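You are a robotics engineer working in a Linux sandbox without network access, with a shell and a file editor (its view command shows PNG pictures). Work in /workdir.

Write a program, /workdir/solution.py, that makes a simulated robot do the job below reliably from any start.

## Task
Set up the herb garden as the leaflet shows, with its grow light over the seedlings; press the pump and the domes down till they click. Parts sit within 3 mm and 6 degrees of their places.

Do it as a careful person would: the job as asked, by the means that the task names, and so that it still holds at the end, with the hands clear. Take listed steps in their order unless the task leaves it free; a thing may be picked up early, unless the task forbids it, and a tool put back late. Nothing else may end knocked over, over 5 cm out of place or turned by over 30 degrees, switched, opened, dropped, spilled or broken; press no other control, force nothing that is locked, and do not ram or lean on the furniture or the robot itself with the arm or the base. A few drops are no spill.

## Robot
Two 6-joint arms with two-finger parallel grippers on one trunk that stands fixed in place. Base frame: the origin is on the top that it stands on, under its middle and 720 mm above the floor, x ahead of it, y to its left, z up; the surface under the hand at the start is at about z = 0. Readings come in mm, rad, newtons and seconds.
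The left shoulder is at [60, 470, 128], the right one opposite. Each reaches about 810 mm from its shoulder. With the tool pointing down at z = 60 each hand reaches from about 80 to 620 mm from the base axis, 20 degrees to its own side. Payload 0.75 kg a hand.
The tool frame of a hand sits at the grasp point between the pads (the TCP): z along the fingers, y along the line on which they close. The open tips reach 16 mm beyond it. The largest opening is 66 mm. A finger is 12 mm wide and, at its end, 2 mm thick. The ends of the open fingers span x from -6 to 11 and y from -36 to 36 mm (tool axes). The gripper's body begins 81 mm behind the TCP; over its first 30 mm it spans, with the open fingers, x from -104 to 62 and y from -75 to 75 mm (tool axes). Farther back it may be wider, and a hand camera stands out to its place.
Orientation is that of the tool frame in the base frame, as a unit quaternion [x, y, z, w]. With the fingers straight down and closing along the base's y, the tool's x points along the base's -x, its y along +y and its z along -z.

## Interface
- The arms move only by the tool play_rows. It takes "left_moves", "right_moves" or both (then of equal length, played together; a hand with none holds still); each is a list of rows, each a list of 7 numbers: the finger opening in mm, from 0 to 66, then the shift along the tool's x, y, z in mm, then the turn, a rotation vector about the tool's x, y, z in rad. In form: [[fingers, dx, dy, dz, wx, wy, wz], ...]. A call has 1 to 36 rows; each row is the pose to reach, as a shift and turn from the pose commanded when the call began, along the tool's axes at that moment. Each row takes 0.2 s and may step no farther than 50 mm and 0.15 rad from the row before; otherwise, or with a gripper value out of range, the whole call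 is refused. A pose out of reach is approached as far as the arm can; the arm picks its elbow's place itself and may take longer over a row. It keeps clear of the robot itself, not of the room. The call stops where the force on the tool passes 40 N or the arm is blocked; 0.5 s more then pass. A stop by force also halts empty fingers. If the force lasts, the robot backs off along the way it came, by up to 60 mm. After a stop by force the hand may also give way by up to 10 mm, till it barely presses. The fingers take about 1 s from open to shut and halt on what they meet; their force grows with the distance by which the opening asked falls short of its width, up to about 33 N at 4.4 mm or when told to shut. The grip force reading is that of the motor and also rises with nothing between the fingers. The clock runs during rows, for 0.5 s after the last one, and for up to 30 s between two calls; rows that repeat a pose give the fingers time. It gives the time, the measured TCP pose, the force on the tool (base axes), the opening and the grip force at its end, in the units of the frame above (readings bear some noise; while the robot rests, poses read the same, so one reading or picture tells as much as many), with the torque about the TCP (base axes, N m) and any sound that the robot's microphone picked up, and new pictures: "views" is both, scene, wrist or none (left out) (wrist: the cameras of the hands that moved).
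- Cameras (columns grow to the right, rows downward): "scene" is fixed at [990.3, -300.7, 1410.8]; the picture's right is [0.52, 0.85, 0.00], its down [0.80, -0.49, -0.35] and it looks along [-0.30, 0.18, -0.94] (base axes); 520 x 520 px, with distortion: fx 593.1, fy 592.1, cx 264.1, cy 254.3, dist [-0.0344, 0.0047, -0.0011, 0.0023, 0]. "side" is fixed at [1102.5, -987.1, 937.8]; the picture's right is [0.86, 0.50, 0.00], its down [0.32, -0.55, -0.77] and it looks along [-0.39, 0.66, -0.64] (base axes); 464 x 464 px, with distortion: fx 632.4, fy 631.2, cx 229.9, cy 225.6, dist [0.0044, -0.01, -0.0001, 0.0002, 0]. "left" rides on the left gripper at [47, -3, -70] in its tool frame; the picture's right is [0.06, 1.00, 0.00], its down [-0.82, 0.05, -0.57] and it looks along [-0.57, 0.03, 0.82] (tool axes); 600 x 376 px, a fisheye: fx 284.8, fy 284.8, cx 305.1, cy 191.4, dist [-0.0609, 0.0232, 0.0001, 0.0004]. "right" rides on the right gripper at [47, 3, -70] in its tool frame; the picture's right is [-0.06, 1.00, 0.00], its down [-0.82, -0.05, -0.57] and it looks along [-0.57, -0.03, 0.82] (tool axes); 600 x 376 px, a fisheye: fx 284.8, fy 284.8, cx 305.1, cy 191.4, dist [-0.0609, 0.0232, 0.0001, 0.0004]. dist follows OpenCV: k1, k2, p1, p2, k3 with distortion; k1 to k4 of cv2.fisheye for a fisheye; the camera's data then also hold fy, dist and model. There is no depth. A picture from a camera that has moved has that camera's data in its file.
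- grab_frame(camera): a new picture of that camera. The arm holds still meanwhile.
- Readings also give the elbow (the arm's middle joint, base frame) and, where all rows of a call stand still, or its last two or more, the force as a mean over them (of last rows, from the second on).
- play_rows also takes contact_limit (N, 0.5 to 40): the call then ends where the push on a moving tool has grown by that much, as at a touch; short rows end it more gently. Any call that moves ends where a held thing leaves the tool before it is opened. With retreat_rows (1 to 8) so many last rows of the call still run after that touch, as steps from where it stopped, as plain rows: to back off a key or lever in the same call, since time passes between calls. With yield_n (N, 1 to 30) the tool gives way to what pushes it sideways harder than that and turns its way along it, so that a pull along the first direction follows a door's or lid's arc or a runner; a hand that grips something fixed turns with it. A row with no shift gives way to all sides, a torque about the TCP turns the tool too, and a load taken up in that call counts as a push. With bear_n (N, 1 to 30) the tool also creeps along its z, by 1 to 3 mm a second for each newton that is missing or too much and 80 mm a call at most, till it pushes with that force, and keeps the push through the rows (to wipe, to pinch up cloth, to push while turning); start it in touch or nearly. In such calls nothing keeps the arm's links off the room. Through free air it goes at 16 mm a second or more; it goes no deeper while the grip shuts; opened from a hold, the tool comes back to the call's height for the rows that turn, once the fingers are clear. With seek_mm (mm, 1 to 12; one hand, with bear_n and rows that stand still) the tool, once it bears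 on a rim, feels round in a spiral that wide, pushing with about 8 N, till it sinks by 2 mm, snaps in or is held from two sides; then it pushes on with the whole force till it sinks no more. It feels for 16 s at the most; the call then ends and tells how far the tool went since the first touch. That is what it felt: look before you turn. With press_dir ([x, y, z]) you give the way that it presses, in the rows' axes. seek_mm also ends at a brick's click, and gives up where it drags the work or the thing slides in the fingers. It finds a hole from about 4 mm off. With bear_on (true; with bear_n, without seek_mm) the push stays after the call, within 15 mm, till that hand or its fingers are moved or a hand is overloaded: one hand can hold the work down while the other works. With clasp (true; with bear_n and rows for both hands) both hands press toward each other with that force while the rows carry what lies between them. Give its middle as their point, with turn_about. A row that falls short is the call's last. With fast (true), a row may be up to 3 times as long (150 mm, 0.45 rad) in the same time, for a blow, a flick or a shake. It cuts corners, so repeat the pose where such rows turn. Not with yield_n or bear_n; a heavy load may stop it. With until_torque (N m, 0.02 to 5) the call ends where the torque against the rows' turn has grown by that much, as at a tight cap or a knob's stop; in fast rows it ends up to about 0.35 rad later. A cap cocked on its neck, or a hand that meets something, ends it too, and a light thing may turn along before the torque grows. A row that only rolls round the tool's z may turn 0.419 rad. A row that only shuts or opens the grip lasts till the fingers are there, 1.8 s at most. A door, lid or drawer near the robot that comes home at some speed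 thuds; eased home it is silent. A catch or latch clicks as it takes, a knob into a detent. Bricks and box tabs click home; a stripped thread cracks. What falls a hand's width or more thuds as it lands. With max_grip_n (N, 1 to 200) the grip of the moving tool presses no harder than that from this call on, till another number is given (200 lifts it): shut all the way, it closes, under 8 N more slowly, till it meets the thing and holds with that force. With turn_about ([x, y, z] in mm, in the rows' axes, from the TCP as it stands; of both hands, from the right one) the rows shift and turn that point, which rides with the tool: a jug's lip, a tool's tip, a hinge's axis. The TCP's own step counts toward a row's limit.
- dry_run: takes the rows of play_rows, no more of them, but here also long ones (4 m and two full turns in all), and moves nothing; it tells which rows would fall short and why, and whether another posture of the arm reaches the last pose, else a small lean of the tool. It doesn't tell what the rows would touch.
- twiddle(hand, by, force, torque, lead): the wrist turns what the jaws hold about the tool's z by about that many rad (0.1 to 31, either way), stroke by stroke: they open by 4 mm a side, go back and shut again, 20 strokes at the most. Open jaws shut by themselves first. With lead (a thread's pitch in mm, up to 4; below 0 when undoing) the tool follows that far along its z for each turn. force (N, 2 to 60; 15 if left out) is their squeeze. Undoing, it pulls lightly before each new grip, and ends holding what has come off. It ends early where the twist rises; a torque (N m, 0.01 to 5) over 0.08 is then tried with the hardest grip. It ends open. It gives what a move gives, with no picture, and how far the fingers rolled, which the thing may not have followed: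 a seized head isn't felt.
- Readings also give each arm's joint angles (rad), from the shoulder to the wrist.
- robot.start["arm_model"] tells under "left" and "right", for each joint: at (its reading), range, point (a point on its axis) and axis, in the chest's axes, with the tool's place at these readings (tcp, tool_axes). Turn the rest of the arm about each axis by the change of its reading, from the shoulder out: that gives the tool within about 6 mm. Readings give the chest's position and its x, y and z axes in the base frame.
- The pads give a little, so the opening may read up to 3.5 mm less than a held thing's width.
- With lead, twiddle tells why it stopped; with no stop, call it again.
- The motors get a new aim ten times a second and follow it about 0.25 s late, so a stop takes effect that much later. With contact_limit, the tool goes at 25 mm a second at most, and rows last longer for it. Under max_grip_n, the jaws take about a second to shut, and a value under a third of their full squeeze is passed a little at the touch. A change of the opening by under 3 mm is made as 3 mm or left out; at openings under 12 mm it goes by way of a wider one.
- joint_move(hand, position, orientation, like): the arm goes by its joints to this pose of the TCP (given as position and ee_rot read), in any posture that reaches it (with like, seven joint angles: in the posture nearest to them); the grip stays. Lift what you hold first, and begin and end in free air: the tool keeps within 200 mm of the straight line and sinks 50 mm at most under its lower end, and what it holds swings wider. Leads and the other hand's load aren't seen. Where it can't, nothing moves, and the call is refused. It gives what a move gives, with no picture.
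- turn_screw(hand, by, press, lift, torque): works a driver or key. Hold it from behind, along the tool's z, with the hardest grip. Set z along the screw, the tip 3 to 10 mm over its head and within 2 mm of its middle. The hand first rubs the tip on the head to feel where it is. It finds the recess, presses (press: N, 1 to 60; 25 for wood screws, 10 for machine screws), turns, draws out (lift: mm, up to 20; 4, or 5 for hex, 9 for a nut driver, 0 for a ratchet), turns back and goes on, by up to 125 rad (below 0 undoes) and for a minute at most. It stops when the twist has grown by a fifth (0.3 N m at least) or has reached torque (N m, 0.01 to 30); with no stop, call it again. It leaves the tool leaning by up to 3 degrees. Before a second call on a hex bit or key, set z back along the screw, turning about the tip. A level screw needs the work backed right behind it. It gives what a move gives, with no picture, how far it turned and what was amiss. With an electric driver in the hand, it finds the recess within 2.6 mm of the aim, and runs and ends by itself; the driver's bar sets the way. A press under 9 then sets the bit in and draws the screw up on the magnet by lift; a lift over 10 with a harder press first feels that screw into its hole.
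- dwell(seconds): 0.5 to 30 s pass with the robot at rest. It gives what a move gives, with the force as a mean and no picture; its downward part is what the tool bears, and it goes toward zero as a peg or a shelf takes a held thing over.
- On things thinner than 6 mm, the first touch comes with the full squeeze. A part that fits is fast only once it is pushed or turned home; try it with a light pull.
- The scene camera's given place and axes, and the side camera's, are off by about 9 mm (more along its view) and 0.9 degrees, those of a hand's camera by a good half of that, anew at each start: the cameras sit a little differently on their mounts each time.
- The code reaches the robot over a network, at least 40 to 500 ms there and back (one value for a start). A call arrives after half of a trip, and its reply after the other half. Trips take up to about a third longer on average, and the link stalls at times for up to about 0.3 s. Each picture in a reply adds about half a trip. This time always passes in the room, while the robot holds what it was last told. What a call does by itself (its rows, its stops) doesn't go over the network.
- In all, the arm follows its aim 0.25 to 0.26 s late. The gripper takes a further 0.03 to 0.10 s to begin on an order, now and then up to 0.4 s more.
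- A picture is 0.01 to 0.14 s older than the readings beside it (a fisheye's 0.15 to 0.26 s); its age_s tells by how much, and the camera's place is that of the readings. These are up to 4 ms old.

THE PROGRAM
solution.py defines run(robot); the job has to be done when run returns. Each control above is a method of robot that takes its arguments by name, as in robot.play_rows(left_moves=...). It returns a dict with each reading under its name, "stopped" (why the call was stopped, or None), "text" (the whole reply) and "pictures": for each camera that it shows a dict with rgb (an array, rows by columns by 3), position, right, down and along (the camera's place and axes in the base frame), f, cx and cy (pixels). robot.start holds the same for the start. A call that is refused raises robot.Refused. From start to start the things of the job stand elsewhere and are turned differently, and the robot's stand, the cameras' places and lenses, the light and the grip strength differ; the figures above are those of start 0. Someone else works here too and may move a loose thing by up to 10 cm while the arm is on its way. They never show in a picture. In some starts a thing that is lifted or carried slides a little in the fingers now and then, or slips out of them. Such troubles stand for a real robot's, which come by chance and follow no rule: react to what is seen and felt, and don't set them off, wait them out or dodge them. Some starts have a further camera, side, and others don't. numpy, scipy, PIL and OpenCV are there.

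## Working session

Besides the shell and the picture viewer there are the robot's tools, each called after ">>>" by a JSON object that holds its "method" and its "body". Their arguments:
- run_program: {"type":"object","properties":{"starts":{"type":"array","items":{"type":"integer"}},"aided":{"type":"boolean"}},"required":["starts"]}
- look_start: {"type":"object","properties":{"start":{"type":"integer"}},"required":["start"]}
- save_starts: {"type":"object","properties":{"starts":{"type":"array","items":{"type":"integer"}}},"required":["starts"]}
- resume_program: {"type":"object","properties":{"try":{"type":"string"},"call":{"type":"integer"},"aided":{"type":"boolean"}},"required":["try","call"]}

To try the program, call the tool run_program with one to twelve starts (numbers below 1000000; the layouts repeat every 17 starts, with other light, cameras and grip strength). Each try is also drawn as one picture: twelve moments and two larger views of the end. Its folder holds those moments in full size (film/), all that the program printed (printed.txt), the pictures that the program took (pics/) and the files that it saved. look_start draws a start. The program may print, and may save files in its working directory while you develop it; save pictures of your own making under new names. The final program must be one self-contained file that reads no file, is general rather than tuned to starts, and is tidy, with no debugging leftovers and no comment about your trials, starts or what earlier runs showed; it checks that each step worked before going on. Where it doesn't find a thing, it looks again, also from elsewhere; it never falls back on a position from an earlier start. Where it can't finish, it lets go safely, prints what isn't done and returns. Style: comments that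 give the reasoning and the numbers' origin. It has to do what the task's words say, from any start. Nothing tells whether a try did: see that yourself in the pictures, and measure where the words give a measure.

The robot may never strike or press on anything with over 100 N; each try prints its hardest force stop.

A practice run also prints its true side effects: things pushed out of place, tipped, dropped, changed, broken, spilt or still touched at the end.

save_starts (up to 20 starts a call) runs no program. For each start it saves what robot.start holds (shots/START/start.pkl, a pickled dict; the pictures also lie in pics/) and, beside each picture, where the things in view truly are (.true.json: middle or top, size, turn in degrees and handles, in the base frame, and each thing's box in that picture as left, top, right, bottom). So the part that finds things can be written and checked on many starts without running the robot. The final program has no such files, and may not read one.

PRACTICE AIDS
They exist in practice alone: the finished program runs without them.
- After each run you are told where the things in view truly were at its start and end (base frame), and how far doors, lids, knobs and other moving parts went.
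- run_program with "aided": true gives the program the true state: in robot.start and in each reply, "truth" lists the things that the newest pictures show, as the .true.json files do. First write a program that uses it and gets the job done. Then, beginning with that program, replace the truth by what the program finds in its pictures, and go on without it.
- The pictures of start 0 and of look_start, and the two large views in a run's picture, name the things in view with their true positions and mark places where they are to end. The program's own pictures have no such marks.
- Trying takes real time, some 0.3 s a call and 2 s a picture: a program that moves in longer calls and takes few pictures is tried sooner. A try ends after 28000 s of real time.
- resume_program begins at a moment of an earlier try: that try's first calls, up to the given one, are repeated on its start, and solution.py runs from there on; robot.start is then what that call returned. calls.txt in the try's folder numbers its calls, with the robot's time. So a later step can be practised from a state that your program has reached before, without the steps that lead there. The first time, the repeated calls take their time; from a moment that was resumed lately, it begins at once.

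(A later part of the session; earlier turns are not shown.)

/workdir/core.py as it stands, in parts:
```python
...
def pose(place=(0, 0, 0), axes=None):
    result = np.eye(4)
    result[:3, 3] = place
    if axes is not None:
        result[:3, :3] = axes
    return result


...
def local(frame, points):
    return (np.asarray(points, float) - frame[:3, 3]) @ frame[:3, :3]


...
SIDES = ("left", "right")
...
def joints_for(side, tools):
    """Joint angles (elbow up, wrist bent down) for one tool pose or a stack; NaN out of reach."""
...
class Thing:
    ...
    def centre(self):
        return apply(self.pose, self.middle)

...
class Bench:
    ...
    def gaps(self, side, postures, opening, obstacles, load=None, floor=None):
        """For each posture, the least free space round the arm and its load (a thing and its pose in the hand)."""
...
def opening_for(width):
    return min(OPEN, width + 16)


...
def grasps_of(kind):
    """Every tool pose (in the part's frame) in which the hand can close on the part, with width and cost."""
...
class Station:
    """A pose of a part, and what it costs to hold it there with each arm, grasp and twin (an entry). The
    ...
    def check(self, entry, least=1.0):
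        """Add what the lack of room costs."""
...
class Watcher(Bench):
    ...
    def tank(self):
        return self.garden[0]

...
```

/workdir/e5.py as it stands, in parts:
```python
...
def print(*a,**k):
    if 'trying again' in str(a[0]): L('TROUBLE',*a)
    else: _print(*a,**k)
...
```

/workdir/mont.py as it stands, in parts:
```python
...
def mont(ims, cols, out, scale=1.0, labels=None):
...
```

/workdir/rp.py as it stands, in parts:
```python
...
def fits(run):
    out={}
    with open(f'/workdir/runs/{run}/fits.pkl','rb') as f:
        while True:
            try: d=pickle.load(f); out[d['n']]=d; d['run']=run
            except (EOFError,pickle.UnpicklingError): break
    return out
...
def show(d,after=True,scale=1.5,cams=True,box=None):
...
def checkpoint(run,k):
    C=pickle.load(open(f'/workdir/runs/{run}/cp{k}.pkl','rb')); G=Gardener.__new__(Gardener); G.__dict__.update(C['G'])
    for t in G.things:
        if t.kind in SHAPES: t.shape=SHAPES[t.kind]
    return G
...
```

```bash
cd /workdir && cat rp.py && cat src/55_parts.py && ls runs/014_start4 runs/014_start4/v | tr '\n' ' ' | cut -c1-1200; cat mont.py
```

```text
"""replay helpers for fits.pkl"""
from dv import *
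def fits(run):
    out={}
    with open(f'/workdir/runs/{run}/fits.pkl','rb') as f:
        while True:
            try: d=pickle.load(f); out[d['n']]=d; d['run']=run
            except (EOFError,pickle.UnpicklingError): break
    return out
def scene(d,after=True):
    TH={i:Thing(k,b if after else a) for i,(k,a,b) in d['things'].items()}
    V=[]
    for vd in d['views']:
        v=View.__new__(View); v.__dict__.update({k:x for k,x in vd.items() if k!='cover'}); v.cache={}
        v.rgb=cv2.imread(f"/workdir/runs/{d['run']}/v/{v.n}.png")[...,::-1].copy()
        v.cover=[Thing(k,p,hand_shape(*key) if key else LINK if k=='link' else None,TH.get(i)) for k,p,key,i in vd['cover']]
        V.append(v)
    S=[TH[i] for i in d['scenery']]
    FR=[]
    for ids,piv,sp in d['freedoms']:
        f=Freedom([TH[i] for i in ids],piv,[1]*6); f.spread=sp; FR.append(f)
    return V,S,FR
def show(d,after=True,scale=1.5,cams=True,box=None):
    V,S,FR=scene(d,after); ims=[]
    for v,c in zip(V,d['cams']):
        if after and cams: v.pose=c
        im=cv2.resize(bgr(v),None,fx=scale,fy=scale,interpolation=cv2.INTER_CUBIC)
        for t in {t for f in FR for t in f.things}:
            p,_,_,al=contour(t.shape,t.pose,v,screens(t,v,S))
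            for u,a in zip((v.project(p)+.5)*scale-.5,al): cv2.circle(im,tuple(np.round(u*16).astype(int)),14,(255,0,255) if a else (0,0,255),-1,cv2.LINE_AA,4)
        if box: im=im[int(box[1]*scale):int(box[3]*scale),int(box[0]*scale):int(box[2]*scale)].copy()
        cv2.putText(im,'#%d v%d'%(d['n'],v.n),(4,16),0,.5,(0,255,255)); ims.append(im)
    return ims
import json,glob
def checkpoint(run,k):
    C=pickle.load(open(f'/workdir/runs/{run}/cp{k}.pkl','rb')); G=Gardener.__new__(Gardener); G.__dict__.update(C['G'])
    for t in G.things:
        if t.kind in SHAPES: t.shape=SHAPES[t.kind]
    return G
def recorded(run,G,lo,hi,opening=66):
    V=[]
    ns=sorted(int(f[:-4]) for f in os.listdir(f'/workdir/runs/{run}/v')); fs=[f for f in sorted(glob.glob(f'/workdir/runs/{run}/pics/*.json')) if '/000_' not in f]
    for n,f in zip(ns,fs):
        side=os.path.basename(f)[:-5].split('_')[1]
        if lo<=int(n)<=hi:
            assert np.abs(cv2.imread(f[:-4]+'png').astype(int)-cv2.imread(f'/workdir/runs/{run}/v/{n}.png')).mean()<3
            p=json.load(open(f)); p['rgb']=cv2.imread(f[:-4]+'png')[...,::-1].copy(); v=View(side,p); A=G.arms[side]; v.n=int(n)
            v.q=joints_for(side,v.pose@inverse(A.mount)); v.cover=[Thing('fingers',np.eye(4),hand_shape(opening,False))]; A.locate(v); V.append(v)
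    return V


# ------------------------------------------------------------------- parts
# The sizes are measured from close-up pictures. A part's origin is the middle of its underside as
# it stands in the garden. The tank's x runs from the light's socket toward the float's tube.

RIM, FLOOR, DECK_TOP = 85.0, 6.0, 80.0
SOCKET, TUBE = np.array([-138.5, 0, 0]), np.array([102.8, -32.9, 0])
HOLES = (-68.0, 0.0, 68.0)
LEAFLET_LEAN = 0.55


def tank_shape(closed):
    shape = Shape().box((-122, -55, 0), (122, 55, 2), "white")
    shape.walls(0 * Z, (121.4, 54), (124.8, 57.5), RIM, "white", 7)
    shape.walls(SOCKET, (10.25, 10.25), (14, 14), RIM, "white", 3.5)
    shape.box(SOCKET + [-14, -14, 0], SOCKET + [14, 14, RIM - 8], "white", rounding=0.9, spacing=5.1)
    if closed:
        return shape.box((-120, -53, DECK_TOP - 4), (120, 53, DECK_TOP), "mint")
    shape.walls(FLOOR * Z, (21.15, 16.15), (24.3, 19.3), 6, "mint", 3.5, foot=True)
    return shape.revolved([(14.2, FLOOR), (14.2, 28)], "red", TUBE[:2]).round_hole(TUBE + 28 * Z, 11.8, 1, "red")


def deck_shape():
    shape = Shape().box((-120.3, -53.3, 0), (120.3, 53.3, 3.7), "mint", spacing=7)
    for height, face in ((0, -1), (3.7, 1)):
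        shape.round_hole(TUBE + height * Z, 5.6, face, "mint")
        for x in HOLES:
            shape.round_hole(np.array([x, 0, height]), 24.4, face, "mint")
    for x in (111, -111):
        shape.box((x - 2.9, -13.5, 3.7), (x + 2.9, 13.5, 21.8), "mint", rounding=0.9, spacing=3.9, pitch=5)
    return shape


def leaflet_shape():
    """The sheet leans back on its stand; the origin is the middle of its foot."""
    back = unit([-LEAFLET_LEAN, 0, 1])
    face, top = np.cross(Y, back), back * 265 / back[2]
    shape = Shape().solid(np.array([corner + y * Y for corner in (0 * X, top, top * [1, 0, 0]) for y in (-210, 210)]), "paper")
    shape.edge(np.outer(np.arange(-200, 201, 10), Y), Y, face, -Z, "paper")
    for sign in (1, -1):
        shape.edge(np.outer(np.arange(10, 300, 10), back) + sign * 210 * Y, back, face, -face + sign * 0.01 * Y, "paper")
    return shape


SHAPES = {
    "tank": tank_shape(False),
    "closed tank": tank_shape(True),
    "deck": deck_shape(),
    "leaflet": leaflet_shape(),
    "pump": Shape().box((-20, -15, 0), (20, 15, 23.3), "dark", rounding=2.5, spacing=2.9, pitch=5)
                   .revolved([(4.2, 23.3), (4.2, 31)], "blue"),
    "float": Shape().revolved([(10.65, 0), (10.65, 17.2)], "white", rounding=1.5)
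                    .revolved([(3.85, 17.2), (3.85, 105)], "red", rounding=2.5),
    "pot": Shape().revolved([(16, 0), (23.3, 40)], "dark").revolved([(27.5, 40), (27.5, 43)], "dark")
                  .revolved([(23.2, 43), (23.2, 55)], "dark").round_hole(55 * Z, 20.3, 1, "dark"),
    "seedling": Shape().revolved([(12.9, 0), (19.1, 39), (19.1, 56)], "peat", rounding=1)
                       .revolved([(6, 60), (16, 67), (14, 75)], "leaf", rings=[], outline=False),
    "dome": Shape().revolved([(26.5, 0), (26.5, 30), (18.3, 47.4), (10, 50)], "glass", rings=[0, 1, 2])
                   .revolved([(6.8, 50), (6.8, 61.5)], "mint", rounding=1),
    "light": Shape().box((-9, -9, 0), (9, 9, 197), "metal", spacing=6.1)
                    .box((-8.5, -8.4, 197), (228.5, 8.4, 213), "white", rounding=1.5, spacing=6.1),
}
ROUND = ("float", "pot", "seedling", "dome")

# The ways in which each thing can rest on the table, the usual ones first.
ON_SIDE, OVER = rot_x(-90 * DEG), rot_x(180 * DEG)
RESTS = {
    "tank": [np.eye(3)], "closed tank": [np.eye(3)], "deck": [np.eye(3)], "leaflet": [np.eye(3)],
    "pump": [np.eye(3), ON_SIDE, rot_y(90 * DEG), rot_x(153 * DEG)],
    "float": [np.eye(3), rot_y(94.5 * DEG)],
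    "pot": [np.eye(3), rot_y(76 * DEG), OVER],
    "seedling": [np.eye(3), rot_y(81 * DEG)],
    "dome": [np.eye(3), rot_y(90 * DEG), rot_y(115 * DEG)],
    "light": [ON_SIDE, ON_SIDE.T],
}


def resting(kind, axes, place):
    """The pose in which a thing, so turned, has its middle over a place and its lowest point at its height."""
    corners = SHAPES[kind].corners @ axes.T
    middle = (corners.min(0) + corners.max(0)) / 2
    return pose(place - np.r_[middle[:2], corners[:, 2].min()], axes)


@functools.cache
def hand_shape(opening, whole=True):
    """The two fingers; if whole, also the rail, the camera, the bracket opposite to it and the wrist."""
    shape = Shape()
    sections = ((16, (-4, 9), (0, 2)), (0, (-9, 12), (0.5, 8)), (-42, (-25, 23), (4, 26)),
                (-55, (-30, 28), (5, 27)), (-80, (-24, 24), (5, 27)))
    for sign in (1, -1):
        shape.solid(np.array([[x, sign * (opening / 2 + y), z] for z, xs, ys in sections for x in xs for y in ys]), pitch=7)
    if whole:
        shape.box((-30, -77, -100), (30, 77, -79), pitch=12).box((30, -22, -111), (62, 22, -70), pitch=12)
        shape.box((-104, -27, -150), (-30, 27, -90), pitch=18).box((-35, -32, -220), (35, 32, -100), pitch=24)
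    return shape


LINK = Shape().box((-35, -38, -25), (35, 38, 310), pitch=100)       # the forearm, or the upper arm

# Where a part is taken: the point between the pads, the line on which they close, the width there,
# how far the fingertips go beyond that point, and a cost that puts the better grips first.
GRIPS = {
    "pump": [((0, 0, 18), axis, width, depth, cost + (8 - depth) / 10) for depth in (8, 4) for axis, width, cost in ((Y, 30, 0), (X, 40, 0.2))],
    "float": [((0, 0, 96), Y, 7.7, 8, 0), ((0, 0, 70), Y, 7.7, 6, 0.3), ((0, 0, 10), Y, 21, 4, 0.6)],
    "deck": [((x, 0, 14), X, 5.6, depth, (7 - depth) / 8) for x in (111, -111) for depth in (7, 3.5)],
    "pot": [((0, 0, 41.5), Y, 55, 6, 0)],
    "seedling": [((0, 0, 48), Y, 38.2, 6, 0)],
    "dome": [((0, 0, 57), Y, 13.6, depth, (5 - depth) / 8) for depth in (5, 2.5)] + [((0, 0, 22), Y, 53, 6, 2)],
    "light": [(site, axis, 17, depth, (10 - depth) / 12) for depth in (10, 4.5) for site, axes in
              [((x, 0, 205), (Y, Z)) for x in (30, 60, 90, 130)] + [((0, 0, z), (X, Y)) for z in (80, 115, 145, 175)] for axis in axes],
    "tank": [((x, y, RIM - 6), Y, 3.5, 6, abs(x) / 40) for x in (-40, -10, 20) for y in (55.7, -55.7)],
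}
BALANCE = {"light": np.array([55.0, 0, 150]), "deck": np.zeros(3)}      # the long parts' centres of weight

# For each part: its height in the tank's frame, and the squeeze (N), which is light for the plants and the thin pots.
LEVEL = {"pump": FLOOR, "float": FLOOR, "deck": 76, "pot": 40, "seedling": 43, "dome": 83, "light": 29.5}
SQUEEZE = {"pump": 200, "float": 20, "deck": 200, "pot": 10, "seedling": 5, "dome": 200, "light": 200, "tank": 200}
# The heights over its place at which a part meets a mouth that it has to enter: the deck first meets the
# float's stem and then the rim. From the height CLEAR, a dome also clears the leaves.
MOUTHS = {"pump": (6,), "float": (22,), "deck": (35, 9), "pot": (40,), "seedling": (52,), "dome": (12,), "light": (55.5,)}
CLEAR = {kind: mouths[0] + 12 for kind, mouths in MOUTHS.items()} | {"dome": 45}
# The deck's top and the pot's brim, in the frame of the part that goes in: fingers stay above them.
GUARD = {"pot": 40, "seedling": 52}
runs/014_start4: calls.txt cp1.pkl cp2.pkl cp3.pkl cp4.pkl cp5.pkl cp6.pkl cp7.pkl film film.png fits.pkl log.txt pics printed.txt solution.py v  runs/014_start4/v: 10.png 102.png 104.png 106.png 113.png 117.png 118.png 12.png 120.png 121.png 124.png 125.png 138.png 14.png 140.png 144.png 146.png 148.png 154.png 156.png 16.png 169.png 171.png 173.png 18.png 180.png 183.png 184.png 186.png 187.png 190.png 191.png 20.png 206.png 208.png 211.png 213.png 216.png 218.png 22.png 220.png 227.png 232.png 233.png 235.png 237.png 238.png 24.png 240.png 244.png 245.png 247.png 252.png 253.png 255.png 257.png 258.png 26.png 260.png 265.png 266.png 268.png 270.png 271.png 273.png 278.png 279.png 28.png 281.png 283.png 284.png 286.png 293.png 295.png 298.png 30.png 300.png 302.png 309.png 311.png 32.png 325.png 327.png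 330.png 332.png 334.png 34.png 343.png 348.png 350.png 352.png 354.png 358.png 360.png 362.png 37.png 370.png 372.png 386.png 388.png 39.png 390.png 397.png 4.png 401.png 402.png 404.png 405.png 41.png 419.png 421.png 424.png 426.png 429.png 43.png 431.png 434.png 440.png 443.png 444.png 446.png 447.png 45.png 460.png 462.png 465.png 467.png 47.png 471.png 473.png 475.png 483.png 
import sys, cv2, numpy as np, os
def mont(ims, cols, out, scale=1.0, labels=None):
    ims=[cv2.resize(i,None,fx=scale,fy=scale,interpolation=cv2.INTER_CUBIC) if scale!=1 else i.copy() for i in ims]
    h=max(i.shape[0] for i in ims); w=max(i.shape[1] for i in ims)
    rows=(len(ims)+cols-1)//cols
    M=np.zeros((rows*h,cols*w,3),np.uint8)
    for k,i in enumerate(ims):
        i=np.ascontiguousarray(i)
        if labels: cv2.putText(i,str(labels[k]),(4,18),0,0.6,(0,255,255),2)
        M[k//cols*h:k//cols*h+i.shape[0],k%cols*w:k%cols*w+i.shape[1]]=i
    cv2.imwrite(out,M)
if __name__=='__main__':
    out,cols,scale=sys.argv[1],int(sys.argv[2]),float(sys.argv[3])
    mont([cv2.imread(f) for f in sys.argv[4:]],cols,out,scale,[os.path.basename(f)[:-4] for f in sys.argv[4:]])
```

```bash
cd /workdir && python3 mont.py view/a.png 2 1 runs/014_start4/v/{348,350,352,354}.png; cat > /tmp/t1.py <<'E'
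from rp import *
G=checkpoint('014_start4',6)
for t in G.things: print(t.kind,t.centre.round(), t in G.garden, t.pose[:3,2].round(2))
pot=[t for t in G.things if t.kind=='pot' and t not in G.garden][0]
print(local(G.tank.pose,pot.centre).round())
gr=grasps_of('pot'); print(len(gr[0]))
S=Station(G,pot,pot.pose,gr)
print('finite',np.isfinite(S.costs).sum((1,2)))
import collections
res=[]
for e in zip(*np.where(np.isfinite(S.costs))):
    side,g,tw=e
    tool=S.tools[g,tw]; ob=[t for t in G.things if t is not pot]
    a=G.gaps(SIDES[side],[joints_for(SIDES[side],tool)],opening_for(55),ob,floor=S.floor)[0]
    c=S.costs[e]; S.check(e)
    res.append((round(a,1),side,g,tw,round(c,2),round(S.costs[e],2),tool[:3,2].round(2),tool[:3,1].round(2)))
for r in sorted(res,key=lambda r:-r[0])[:14]: print(r)
E
./py /tmp/t1.py
```

```text
tank [476.  78.  45.] True [-0.  0.  1.]
leaflet [199. -29. 136.] False [-0. -0.  1.]
deck [476.  92.  89.] True [-0.  0.  1.]
light [463. 409.  14.] False [-0.98 -0.18  0.02]
pot [473. 161.  70.] True [-0.  0.  1.]
pot [477.  91.  70.] True [-0.  0.  1.]
pump [476.  91.  24.] True [-0.  0.  1.]
float [504. 195.  61.] True [-0.  0.  1.]
dome [480. 347.  39.] False [-0.01  0.    1.  ]
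dome [422. 411.  39.] False [-0.01  0.06  1.  ]
dome [455. 493.  38.] False [-0.08  0.    1.  ]
seedling [594. 492.  46.] False [-0.01 -0.    1.  ]
seedling [615. 406.  47.] False [-0.01 -0.    1.  ]
seedling [298. 335.  22.] False [-0.95 -0.23  0.19]
chair [ 318. -811.   58.] False [0. 0. 1.]
pot [394. 102.  25.] False [-0.27  0.93  0.26]
[14. 81. 24.]
38
finite [330  59]
(np.float64(-1.3), np.int64(0), np.int64(14), np.int64(10), np.float64(0.86), np.float64(inf), array([ 0.43, -0.29, -0.86]), array([0.9 , 0.15, 0.4 ]))
(np.float64(-1.5), np.int64(0), np.int64(15), np.int64(10), np.float64(1.14), np.float64(inf), array([ 0.43, -0.29, -0.86]), array([-0.9 , -0.15, -0.4 ]))
(np.float64(-1.5), np.int64(0), np.int64(16), np.int64(10), np.float64(0.65), np.float64(inf), array([ 0.42, -0.16, -0.89]), array([0.9 , 0.15, 0.4 ]))
(np.float64(-1.5), np.int64(0), np.int64(18), np.int64(9), np.float64(0.89), np.float64(inf), array([ 0.62, -0.01, -0.79]), array([0.79, 0.06, 0.61]))
(np.float64(-1.6), np.int64(0), np.int64(18), np.int64(10), np.float64(0.79), np.float64(inf), array([ 0.41, -0.03, -0.91]), array([0.9 , 0.15, 0.4 ]))
(np.float64(-1.6), np.int64(0), np.int64(20), np.int64(9), np.float64(1.05), np.float64(inf), array([ 0.6 ,  0.12, -0.79]), array([0.79, 0.06, 0.61]))
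(np.float64(-1.6), np.int64(0), np.int64(20), np.int64(10), np.float64(0.95), np.float64(inf), array([ 0.39,  0.1 , -0.92]), array([0.9 , 0.15, 0.4 ]))
(np.float64(-1.6), np.int64(0), np.int64(21), np.int64(12), np.float64(1.06), np.float64(inf), array([-0.09, -0.02, -1.  ]), array([-0.95, -0.31,  0.09]))
(np.float64(-1.6), np.int64(0), np.int64(26), np.int64(9), np.float64(1.65), np.float64(inf), array([ 0.51,  0.49, -0.7 ]), array([0.79, 0.06, 0.61]))
(np.float64(-1.6), np.int64(1), np.int64(27), np.int64(10), np.float64(1.5), np.float64(inf), array([ 0.29,  0.46, -0.84]), array([-0.9 , -0.15, -0.4 ]))
(np.float64(-1.6), np.int64(1), np.int64(29), np.int64(10), np.float64(1.82), np.float64(inf), array([ 0.25,  0.57, -0.78]), array([-0.9 , -0.15, -0.4 ]))
(np.float64(-1.7), np.int64(0), np.int64(13), np.int64(11), np.float64(0.81), np.float64(inf), array([ 0.25, -0.45, -0.86]), array([-0.96, -0.24, -0.16]))
(np.float64(-1.7), np.int64(0), np.int64(14), np.int64(9), np.float64(1.02), np.float64(inf), array([ 0.6 , -0.27, -0.75]), array([0.79, 0.06, 0.61]))
(np.float64(-1.7), np.int64(0), np.int64(15), np.int64(9), np.float64(1.26), np.float64(inf), array([ 0.6 , -0.27, -0.75]), array([-0.79, -0.06, -0.61]))
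```

View /workdir/view/a.png

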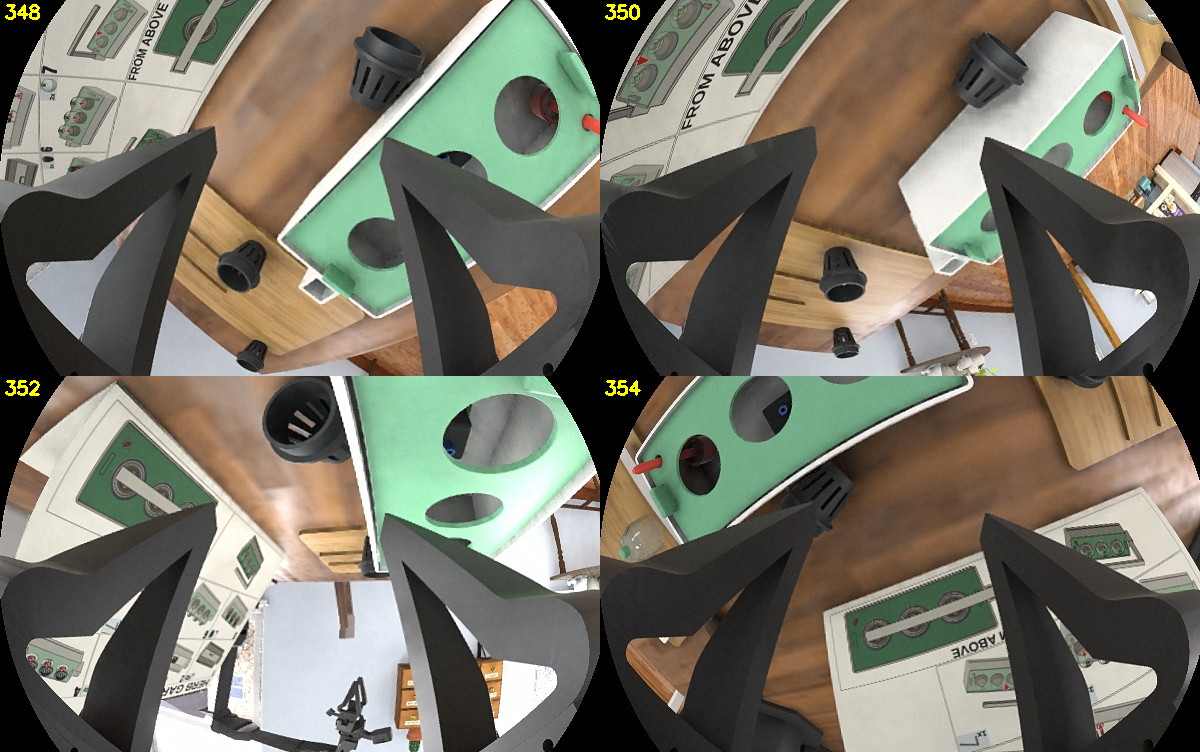

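```bash
cd /workdir && for s in 1 4 7 10 15 16; do d=runs/014_start$s; echo $s $(stat -c %y $d/v/4.png $d/cp1.pkl $d/cp7.pkl $d/log.txt | cut -c12-19) $(ls $d/v | wc -l); done; grep -H -B3 -A6 "left the tool.*trying\|left the tool.*; tr" runs/014_start16/log.txt runs/013_start1/log.txt | cut -c1-190 | grep -v REPLY | head -30; awk '/######## step 13/,0' runs/014_start7/log.txt | grep -v "fit#" | cut -c1-170 | head -60
```

```text
1 12:57:55 13:01:00 13:20:24 13:36:44 281
4 12:57:28 13:00:50 13:17:18 13:23:37 201
7 12:57:28 13:00:42 13:15:32 14:23:23 559
10 12:57:29 13:00:45 13:16:49 13:36:52 277
15 12:57:58 13:04:05 13:16:12 13:34:05 256
16 12:57:29 13:00:49 13:12:19 13:33:19 267
runs/014_start16/log.txt- 508  977 insert L [68.  0. 83.]
runs/014_start16/log.txt- 509  982  !! insert Stopped('stopped in row 16 (left hand): the held thing left the tool; the commanded pose is now the measured one')
runs/014_start16/log.txt: 509  982 TROUBLE stopped in row 16 (left hand): the held thing left the tool; the commanded pose is now the measured one; trying again
runs/014_start16/log.txt- 509  982 recover dome[510.3  16.9 202.9] False
runs/014_start16/log.txt- 511  984  find_again dome[510.2  17.1 202.3]
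runs/014_start16/log.txt- 519 1003   search dome None
runs/014_start16/log.txt- 519 1003   search dome None
runs/014_start16/log.txt- 528 1027   search dome None
runs/014_start16/log.txt- 528 1027   search dome None
--
runs/013_start1/log.txt- 486  948   !! lower Stopped('stopped in row 4 (left hand): the held thing left the tool; the commanded pose is now the measured one')
runs/013_start1/log.txt- 486  948  !! set_down Stopped('stopped in row 4 (left hand): the held thing left the tool; the commanded pose is now the measured one')
runs/013_start1/log.txt: 486  948 TROUBLE stopped in row 4 (left hand): the held thing left the tool; the commanded pose is now the measured one; trying again
runs/013_start1/log.txt- 486  948 recover seedling[353.2 124.9   9.8] False
runs/013_start1/log.txt- 487  949 set_down L [352.4  88.1  15.7]
runs/013_start1/log.txt- 489  951  fit#117 [489] seedling 0.84[0.9] d[ 0.1 -1.2 10.3] r[-0.6 -0.2  0.3]
runs/013_start1/log.txt- 496  961  =lower False [ 2.2 -1.5  9.3]
runs/013_start1/log.txt- 499  966 recover seedling[354.1 123.6  17.3] False
runs/013_start1/log.txt- 499  966 =plan [L [[-8.8  0.  53.3] 38.20] None]
 745 1330 ######## step 13 light cpu 86
 745 1330 =plan [L [[ 54.6 -10.5 205. ] ?] [[486.4  87.  395.9] [[  0.    6.4 145.8] ?]]]
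 745 1330 lift L light[474.8 384.2  17.2] [[ 54.6 -10.5 205. ] ?]
 764 1376  =grip opening 15.5 lean 15 camup 0.3 at [ 60.  -1. 205.]
 766 1378 hand_over L [486.4  87.  395.9] [  0.    6.4 145.8] ?
 781 1411  =grip opening 17.2 lean 89 camup 0.4 at [  0.  -3. 143.]
 785 1418 insert R [-138.5    0.    29.5]
 790 1444  =watch 2
 795 1456  =sight off [  2.4   0.8 128.9] tilt [ 1.1 -1.   0.3] w 17.2 slip [-4.6 -1.3 -1.9]
 801 1471  =sight off [-1.2 -3.  71.7] tilt [-0.3  1.1 -1.3] w 17.2 slip [-3.8 -3.6  0.5]
 802 1473  enter R [-138.5    0.    29.5] [[-0.4  0.9  0.8 -1.3  1.5 -1.6] [-0.9 -0.1  2.   0.1  0.4 -0.7]] 55.50
 808 1485   =sight off [-0.8 -0.7 61.9] tilt [ 0.  -0.2  0.1] w 17.2 slip [-3.9 -3.2  1.4]
 813 1492   tap [ 0.4  1.1 12.2]
 818 1502    =sight off [ 0.4 -2.3 62.2] tilt [-0.1  0.3  0.9] w 17.2 slip [-7.1 -4.3  2.3]
 818 1502   =reached 62.3
 824 1516   =sight off [-0.1 -2.  60. ] tilt [-0.8 -0.2  1. ] w 17.2 slip [-6.1 -3.6 -0.3]
 827 1520   tap [ 1.1  1.2 11.3]
 832 1529    =sight off [ 0.5 -1.4 60.5] tilt [ 0.4 -0.   1.1] w 17.2 slip [-9.8 -3.9  0.1]
 832 1529   =reached 60.5
 838 1542   =sight off [-0.8 -0.5 60.8] tilt [-0.1  0.1 -0.3] w 17.2 slip [-9.5 -4.2 -0.4]
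 839 1545   tap [ 1.4  1.  11.5]
 844 1554    =sight off [ 0.4 -2.8 59.6] tilt [-0.2 -0.   0.7] w 17.2 slip [-12.5  -4.7  -1.3]
 844 1554   =reached 59.6
 850 1565   =sight off [-0.  -2.8 62.9] tilt [-0.7 -0.5  0. ] w 17.2 slip [-11.4  -3.9  -1.7]
 852 1569   tap [0.8 1.2 9.8]
 857 1580    =sight off [ 1.2 -4.2 59.6] tilt [-0.2 -0.1  0.3] w 17.2 slip [-13.3  -4.3  -0.7]
 857 1580   =reached 59.6
 864 1600   =sight off [ 0.  -0.5 60.9] tilt [-0.2 -0.1 -0.9] w 17.2 slip [-13.1  -4.3  -0.8]
 866 1604   tap [0.6 0.  1.2]
 871 1614    =sight off [-0.1 -0.3 50.9] tilt [0.1 0.1 0.7] w 17.2 slip [-13.4  -4.6   0.4]
 871 1614   =reached 50.9
 874 1620    =lower False [ 2.1  0.2 35.5]
 879 1630     =sight off [ 0.3 -1.2 29.6] tilt [ 0.1 -0.1  0.2] w 17.2 slip [-15.3  -5.3  -1.7]
 879 1630    =reached 29.7
 880 1632    =push -5.0 [485.9 -38.8 205.2] F[4.3, 2.1, 2.0]
 881 1634    =lower False [ 2.6  0.3 31.3]
 886 1644     =sight off [ 0.6 -1.1 29.5] tilt [ 0.2 -0.3  0.2] w 17.2 slip [-16.3  -5.3   0.2]
 886 1644    =reached 29.6
 887 1646    =push -8.0 [486.  -39.5 203. ] F[4.4, 1.4, 3.6]
 888 1647    =lower False [ 2.8 -0.4 30.5]
 893 1656     =sight off [ 2.2 -3.6 25.6] tilt [-0.8 -1.1  0.2] w 17.2 slip [-15.3  -3.4  -0.8]
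 893 1656    =reached 25.9
 894 1658    =push -8.0 [485.9 -40.4 200.4] F[2.9, 0.8, 3.0]
 899 1668     =sight off [-1.1  0.4 23.7] tilt [ 0.8 -0.2 -0.8] w 17.2 slip [-16.6  -4.9  -2.1]
 899 1668    =reached 23.8
 900 1670   =press_home False h 23.1
 906 1682   =sight off [ 2. -1. 62.] tilt [ 0.2 -0.7  0.1] w 17.2 slip [-17.1  -3.9  -1.7]
 908 1686   tap [ 0.6  2.1 10.1]
 913 1696    =sight off [ 1.1 -2.6 57.5] tilt [-0.2  0.7 -0.1] w 17.2 slip [-19.2  -5.8  -3.5]
 913 1696   =reached 57.6
 919 1708   =sight off [ 0.7 -2.5 63.3] tilt [-0.7 -0.5  0.4] w 17.2 slip [-17.9  -4.9  -1.9]
 925 1720   =sight off [-2.6 -1.  60.4] tilt [-0.  -0.1 -0.5] w 17.2 slip [-17.8  -4.7  -2.4]
 928 1724   tap [-0.8  0.   2.7]
 933 1734    =sight off [-1.  -0.2 52.3] tilt [-0.1  0.   0.5] w 17.2 slip [-17.2  -5.2  -1.1]
 933 1734   =reached 52.3
 935 1738    =lower False [-0.2 -0.9 45.4]
 940 1748     =sight off [ 0.3 -2.1 40.9] tilt [-0.4 -0.6  0.4] w 17.2 slip [-17.6  -4.7  -1.9]
 940 1748    =reached 41.1
 941 1750    =push -5.0 [483.4 -42.4 214.6] F[-0.4, -2.5, -0.1]
 942 1752    =lower False [ 0.4 -1.  41.9]
```

```bash
cd /workdir && awk '/######## step 13/,0' runs/014_start7/log.txt | sed -n '14,48p' | cut -c1-200; cat > /tmp/t2.py <<'E'
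from rp import *
from mont import mont
import sys
F=fits(sys.argv[1]); ims=[]
for c in map(int,sys.argv[2:]):
    d=[d for d in F.values() if d['calls']==c][-1]
    ims+=show(d,scale=1)
    for t in d['truth']:
        if 'light' in t['name'] or 'tank' in t['name']: print(c,t['name'],t['centre'],t.get('foot_top_z'),t.get('tilt'),t.get('turn'))
mont(ims,3,'/workdir/view/a.png')
E
./py /tmp/t2.py 014_start7 808 818 879
```

```text
 785 1418  fit#198 [785] light 0.71[0.8] d[ 2.6 -2.  -0. ] r[-1.  -1.  -0.4]
 785 1418 insert R [-138.5    0.    29.5]
 790 1444  =watch 2
 791 1444   fit#199 [791] tank 0.53[0.7] d[-0.3 -0.8  0.1] r[-0.   0.  -0.1] | light 0.75[0.9] d[-0.6  0.1 -0.9] r[ 0.   0.9 -0. ]
 792 1444   fit#200 [792] tank 0.64[0.8] d[0. 0. 0.] r[ 0.  0. -0.]
 795 1456   fit#201 [795] tank 0.68[0.9] d[ 0. -0. -0.] r[-0.  0. -0.]
 795 1456   fit#202 [791, 792, 795] tank 0.70[0.7 0.8 0.9] d[0.4 0.2 0.1] r[-0.1 -0.  -0.3] | light 0.64[0.9 0.5 0.6] d[ 0.3  0.1 -0.4] r[ 0.   0.1 -0.2]
 795 1456  =sight off [  2.4   0.8 128.9] tilt [ 1.1 -1.   0.3] w 17.2 slip [-4.6 -1.3 -1.9]
 797 1458   fit#203 [797] tank 0.68[0.9] d[-0.6 -0.9 -0.1] r[0.1 0.  0.3] | light 0.64[0.8] d[ 0.5 -0.2  1. ] r[-0.5 -0.1 -0.2]
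 798 1458   fit#204 [798] tank 0.62[0.9] d[0. 0. 0.] r[ 0.  0. -0.]
 801 1471   fit#205 [801] tank 0.59[0.7] d[0. 0. 0.] r[ 0.  0. -0.]
 801 1471   fit#206 [797, 798, 801] tank 0.73[0.9 0.9 0.7] d[0.2 0.2 0. ] r[-0.   0.  -0.3] | light 0.54[0.7 0.7 0.5] d[ 2.7  0.2 -0.4] r[-0.5 -0.1 -1.3]
 801 1471  =sight off [-1.2 -3.  71.7] tilt [-0.3  1.1 -1.3] w 17.2 slip [-3.8 -3.6  0.5]
 802 1473  enter R [-138.5    0.    29.5] [[-0.4  0.9  0.8 -1.3  1.5 -1.6] [-0.9 -0.1  2.   0.1  0.4 -0.7]] 55.50
 804 1474    fit#207 [804] tank 0.69[0.9] d[ 0.2  0.2 -0.1] r[ 0.1 -0.   0.3] | light 0.64[0.8] d[-2.2 -0.1  2.7] r[0.6 0.3 1. ]
 805 1474    fit#208 [805] tank 0.58[0.7] d[0. 0. 0.] r[ 0.  0. -0.]
 808 1485    fit#209 [808] tank 0.40[0.7] d[ 0.  0. -0.] r[-0.  0. -0.]
 808 1485    fit#210 [804, 805, 808] tank 0.75[0.9 0.8 0.8] d[0.6 0.1 0.2] r[-0.1 -0.  -0.4] | light 0.58[0.7 0.5 0.7] d[ 2.   0.2 -1.4] r[-0.4 -0.2 -1. ]
 808 1485   =sight off [-0.8 -0.7 61.9] tilt [ 0.  -0.2  0.1] w 17.2 slip [-3.9 -3.2  1.4]
 813 1492   tap [ 0.4  1.1 12.2]
 814 1492     fit#211 [814] tank 0.71[0.9] d[-1.1 -0.5 -0.2] r[0.1 0.  0.3] | light 0.66[0.8] d[-2.5 -0.5  0.9] r[-0.3  1.6  0.7]
 815 1492     fit#212 [815] tank 0.38[0.7] d[ 0. -0. -0.] r[-0.  0. -0.]
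 818 1502     fit#213 [818] tank 0.61[0.8] d[0. 0. 0.] r[ 0.  0. -0.]
 818 1502     fit#214 [814, 815, 818] tank 0.75[0.9 0.9 0.8] d[ 0.4  0.1 -0. ] r[-0.   0.  -0.3] | light 0.57[0.7 0.7 0.6] d[ 1.   0.1 -0.3] r[-0.2 -0.4 -0.4]
 818 1502    =sight off [ 0.4 -2.3 62.2] tilt [-0.1  0.3  0.9] w 17.2 slip [-7.1 -4.3  2.3]
 818 1502   =reached 62.3
 820 1504    fit#215 [820] tank 0.69[0.9] d[-0.1  0.1  0.1] r[ 0.  -0.   0.3] | light 0.63[0.7] d[-0.   0.1  0. ] r[ 0.1  0.2 -0. ]
 821 1504    fit#216 [821] tank 0.60[0.8] d[0. 0. 0.] r[ 0.  0. -0.]
 824 1516    fit#217 [824] tank 0.47[0.8] d[0. 0. 0.] r[-0.  0. -0.]
 824 1516    fit#218 [820, 821, 824] tank 0.74[0.9 0.8 0.9] d[0.3 0.2 0. ] r[-0.   0.  -0.2] | light 0.59[0.7 0.5 0.7] d[-1.4 -0.3 -2.1] r[ 0.2 -0.7  0.8]
 824 1516   =sight off [-0.1 -2.  60. ] tilt [-0.8 -0.2  1. ] w 17.2 slip [-6.1 -3.6 -0.3]
 827 1520   tap [ 1.1  1.2 11.3]
 828 1520     fit#219 [828] tank 0.72[0.9] d[-0.4 -0.2 -0. ] r[ 0.  -0.   0.2] | light 0.66[0.8] d[-0.3 -0.   2.7] r[-0.3  1.9 -0.5]
 829 1520     fit#220 [829] tank 0.56[0.9] d[0. 0. 0.] r[ 0.  0. -0.]
 832 1529     fit#221 [832] tank 0.58[0.8] d[0. 0. 0.] r[ 0.  0. -0.]
808 herb garden tank [471.0, 89.0, 43.0] [0.0, 85.0] 0 None
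808 grow light [469.0, 72.0, 192.0] [85.0, 299.0] 3 None
818 herb garden tank [471.0, 89.0, 43.0] [0.0, 85.0] 0 None
818 grow light [469.0, 73.0, 191.0] [84.0, 299.0] 3 None
879 herb garden tank [471.0, 89.0, 43.0] [0.0, 85.0] 0 None
879 grow light [472.0, 73.0, 161.0] [54.0, 268.0] 1 None
```

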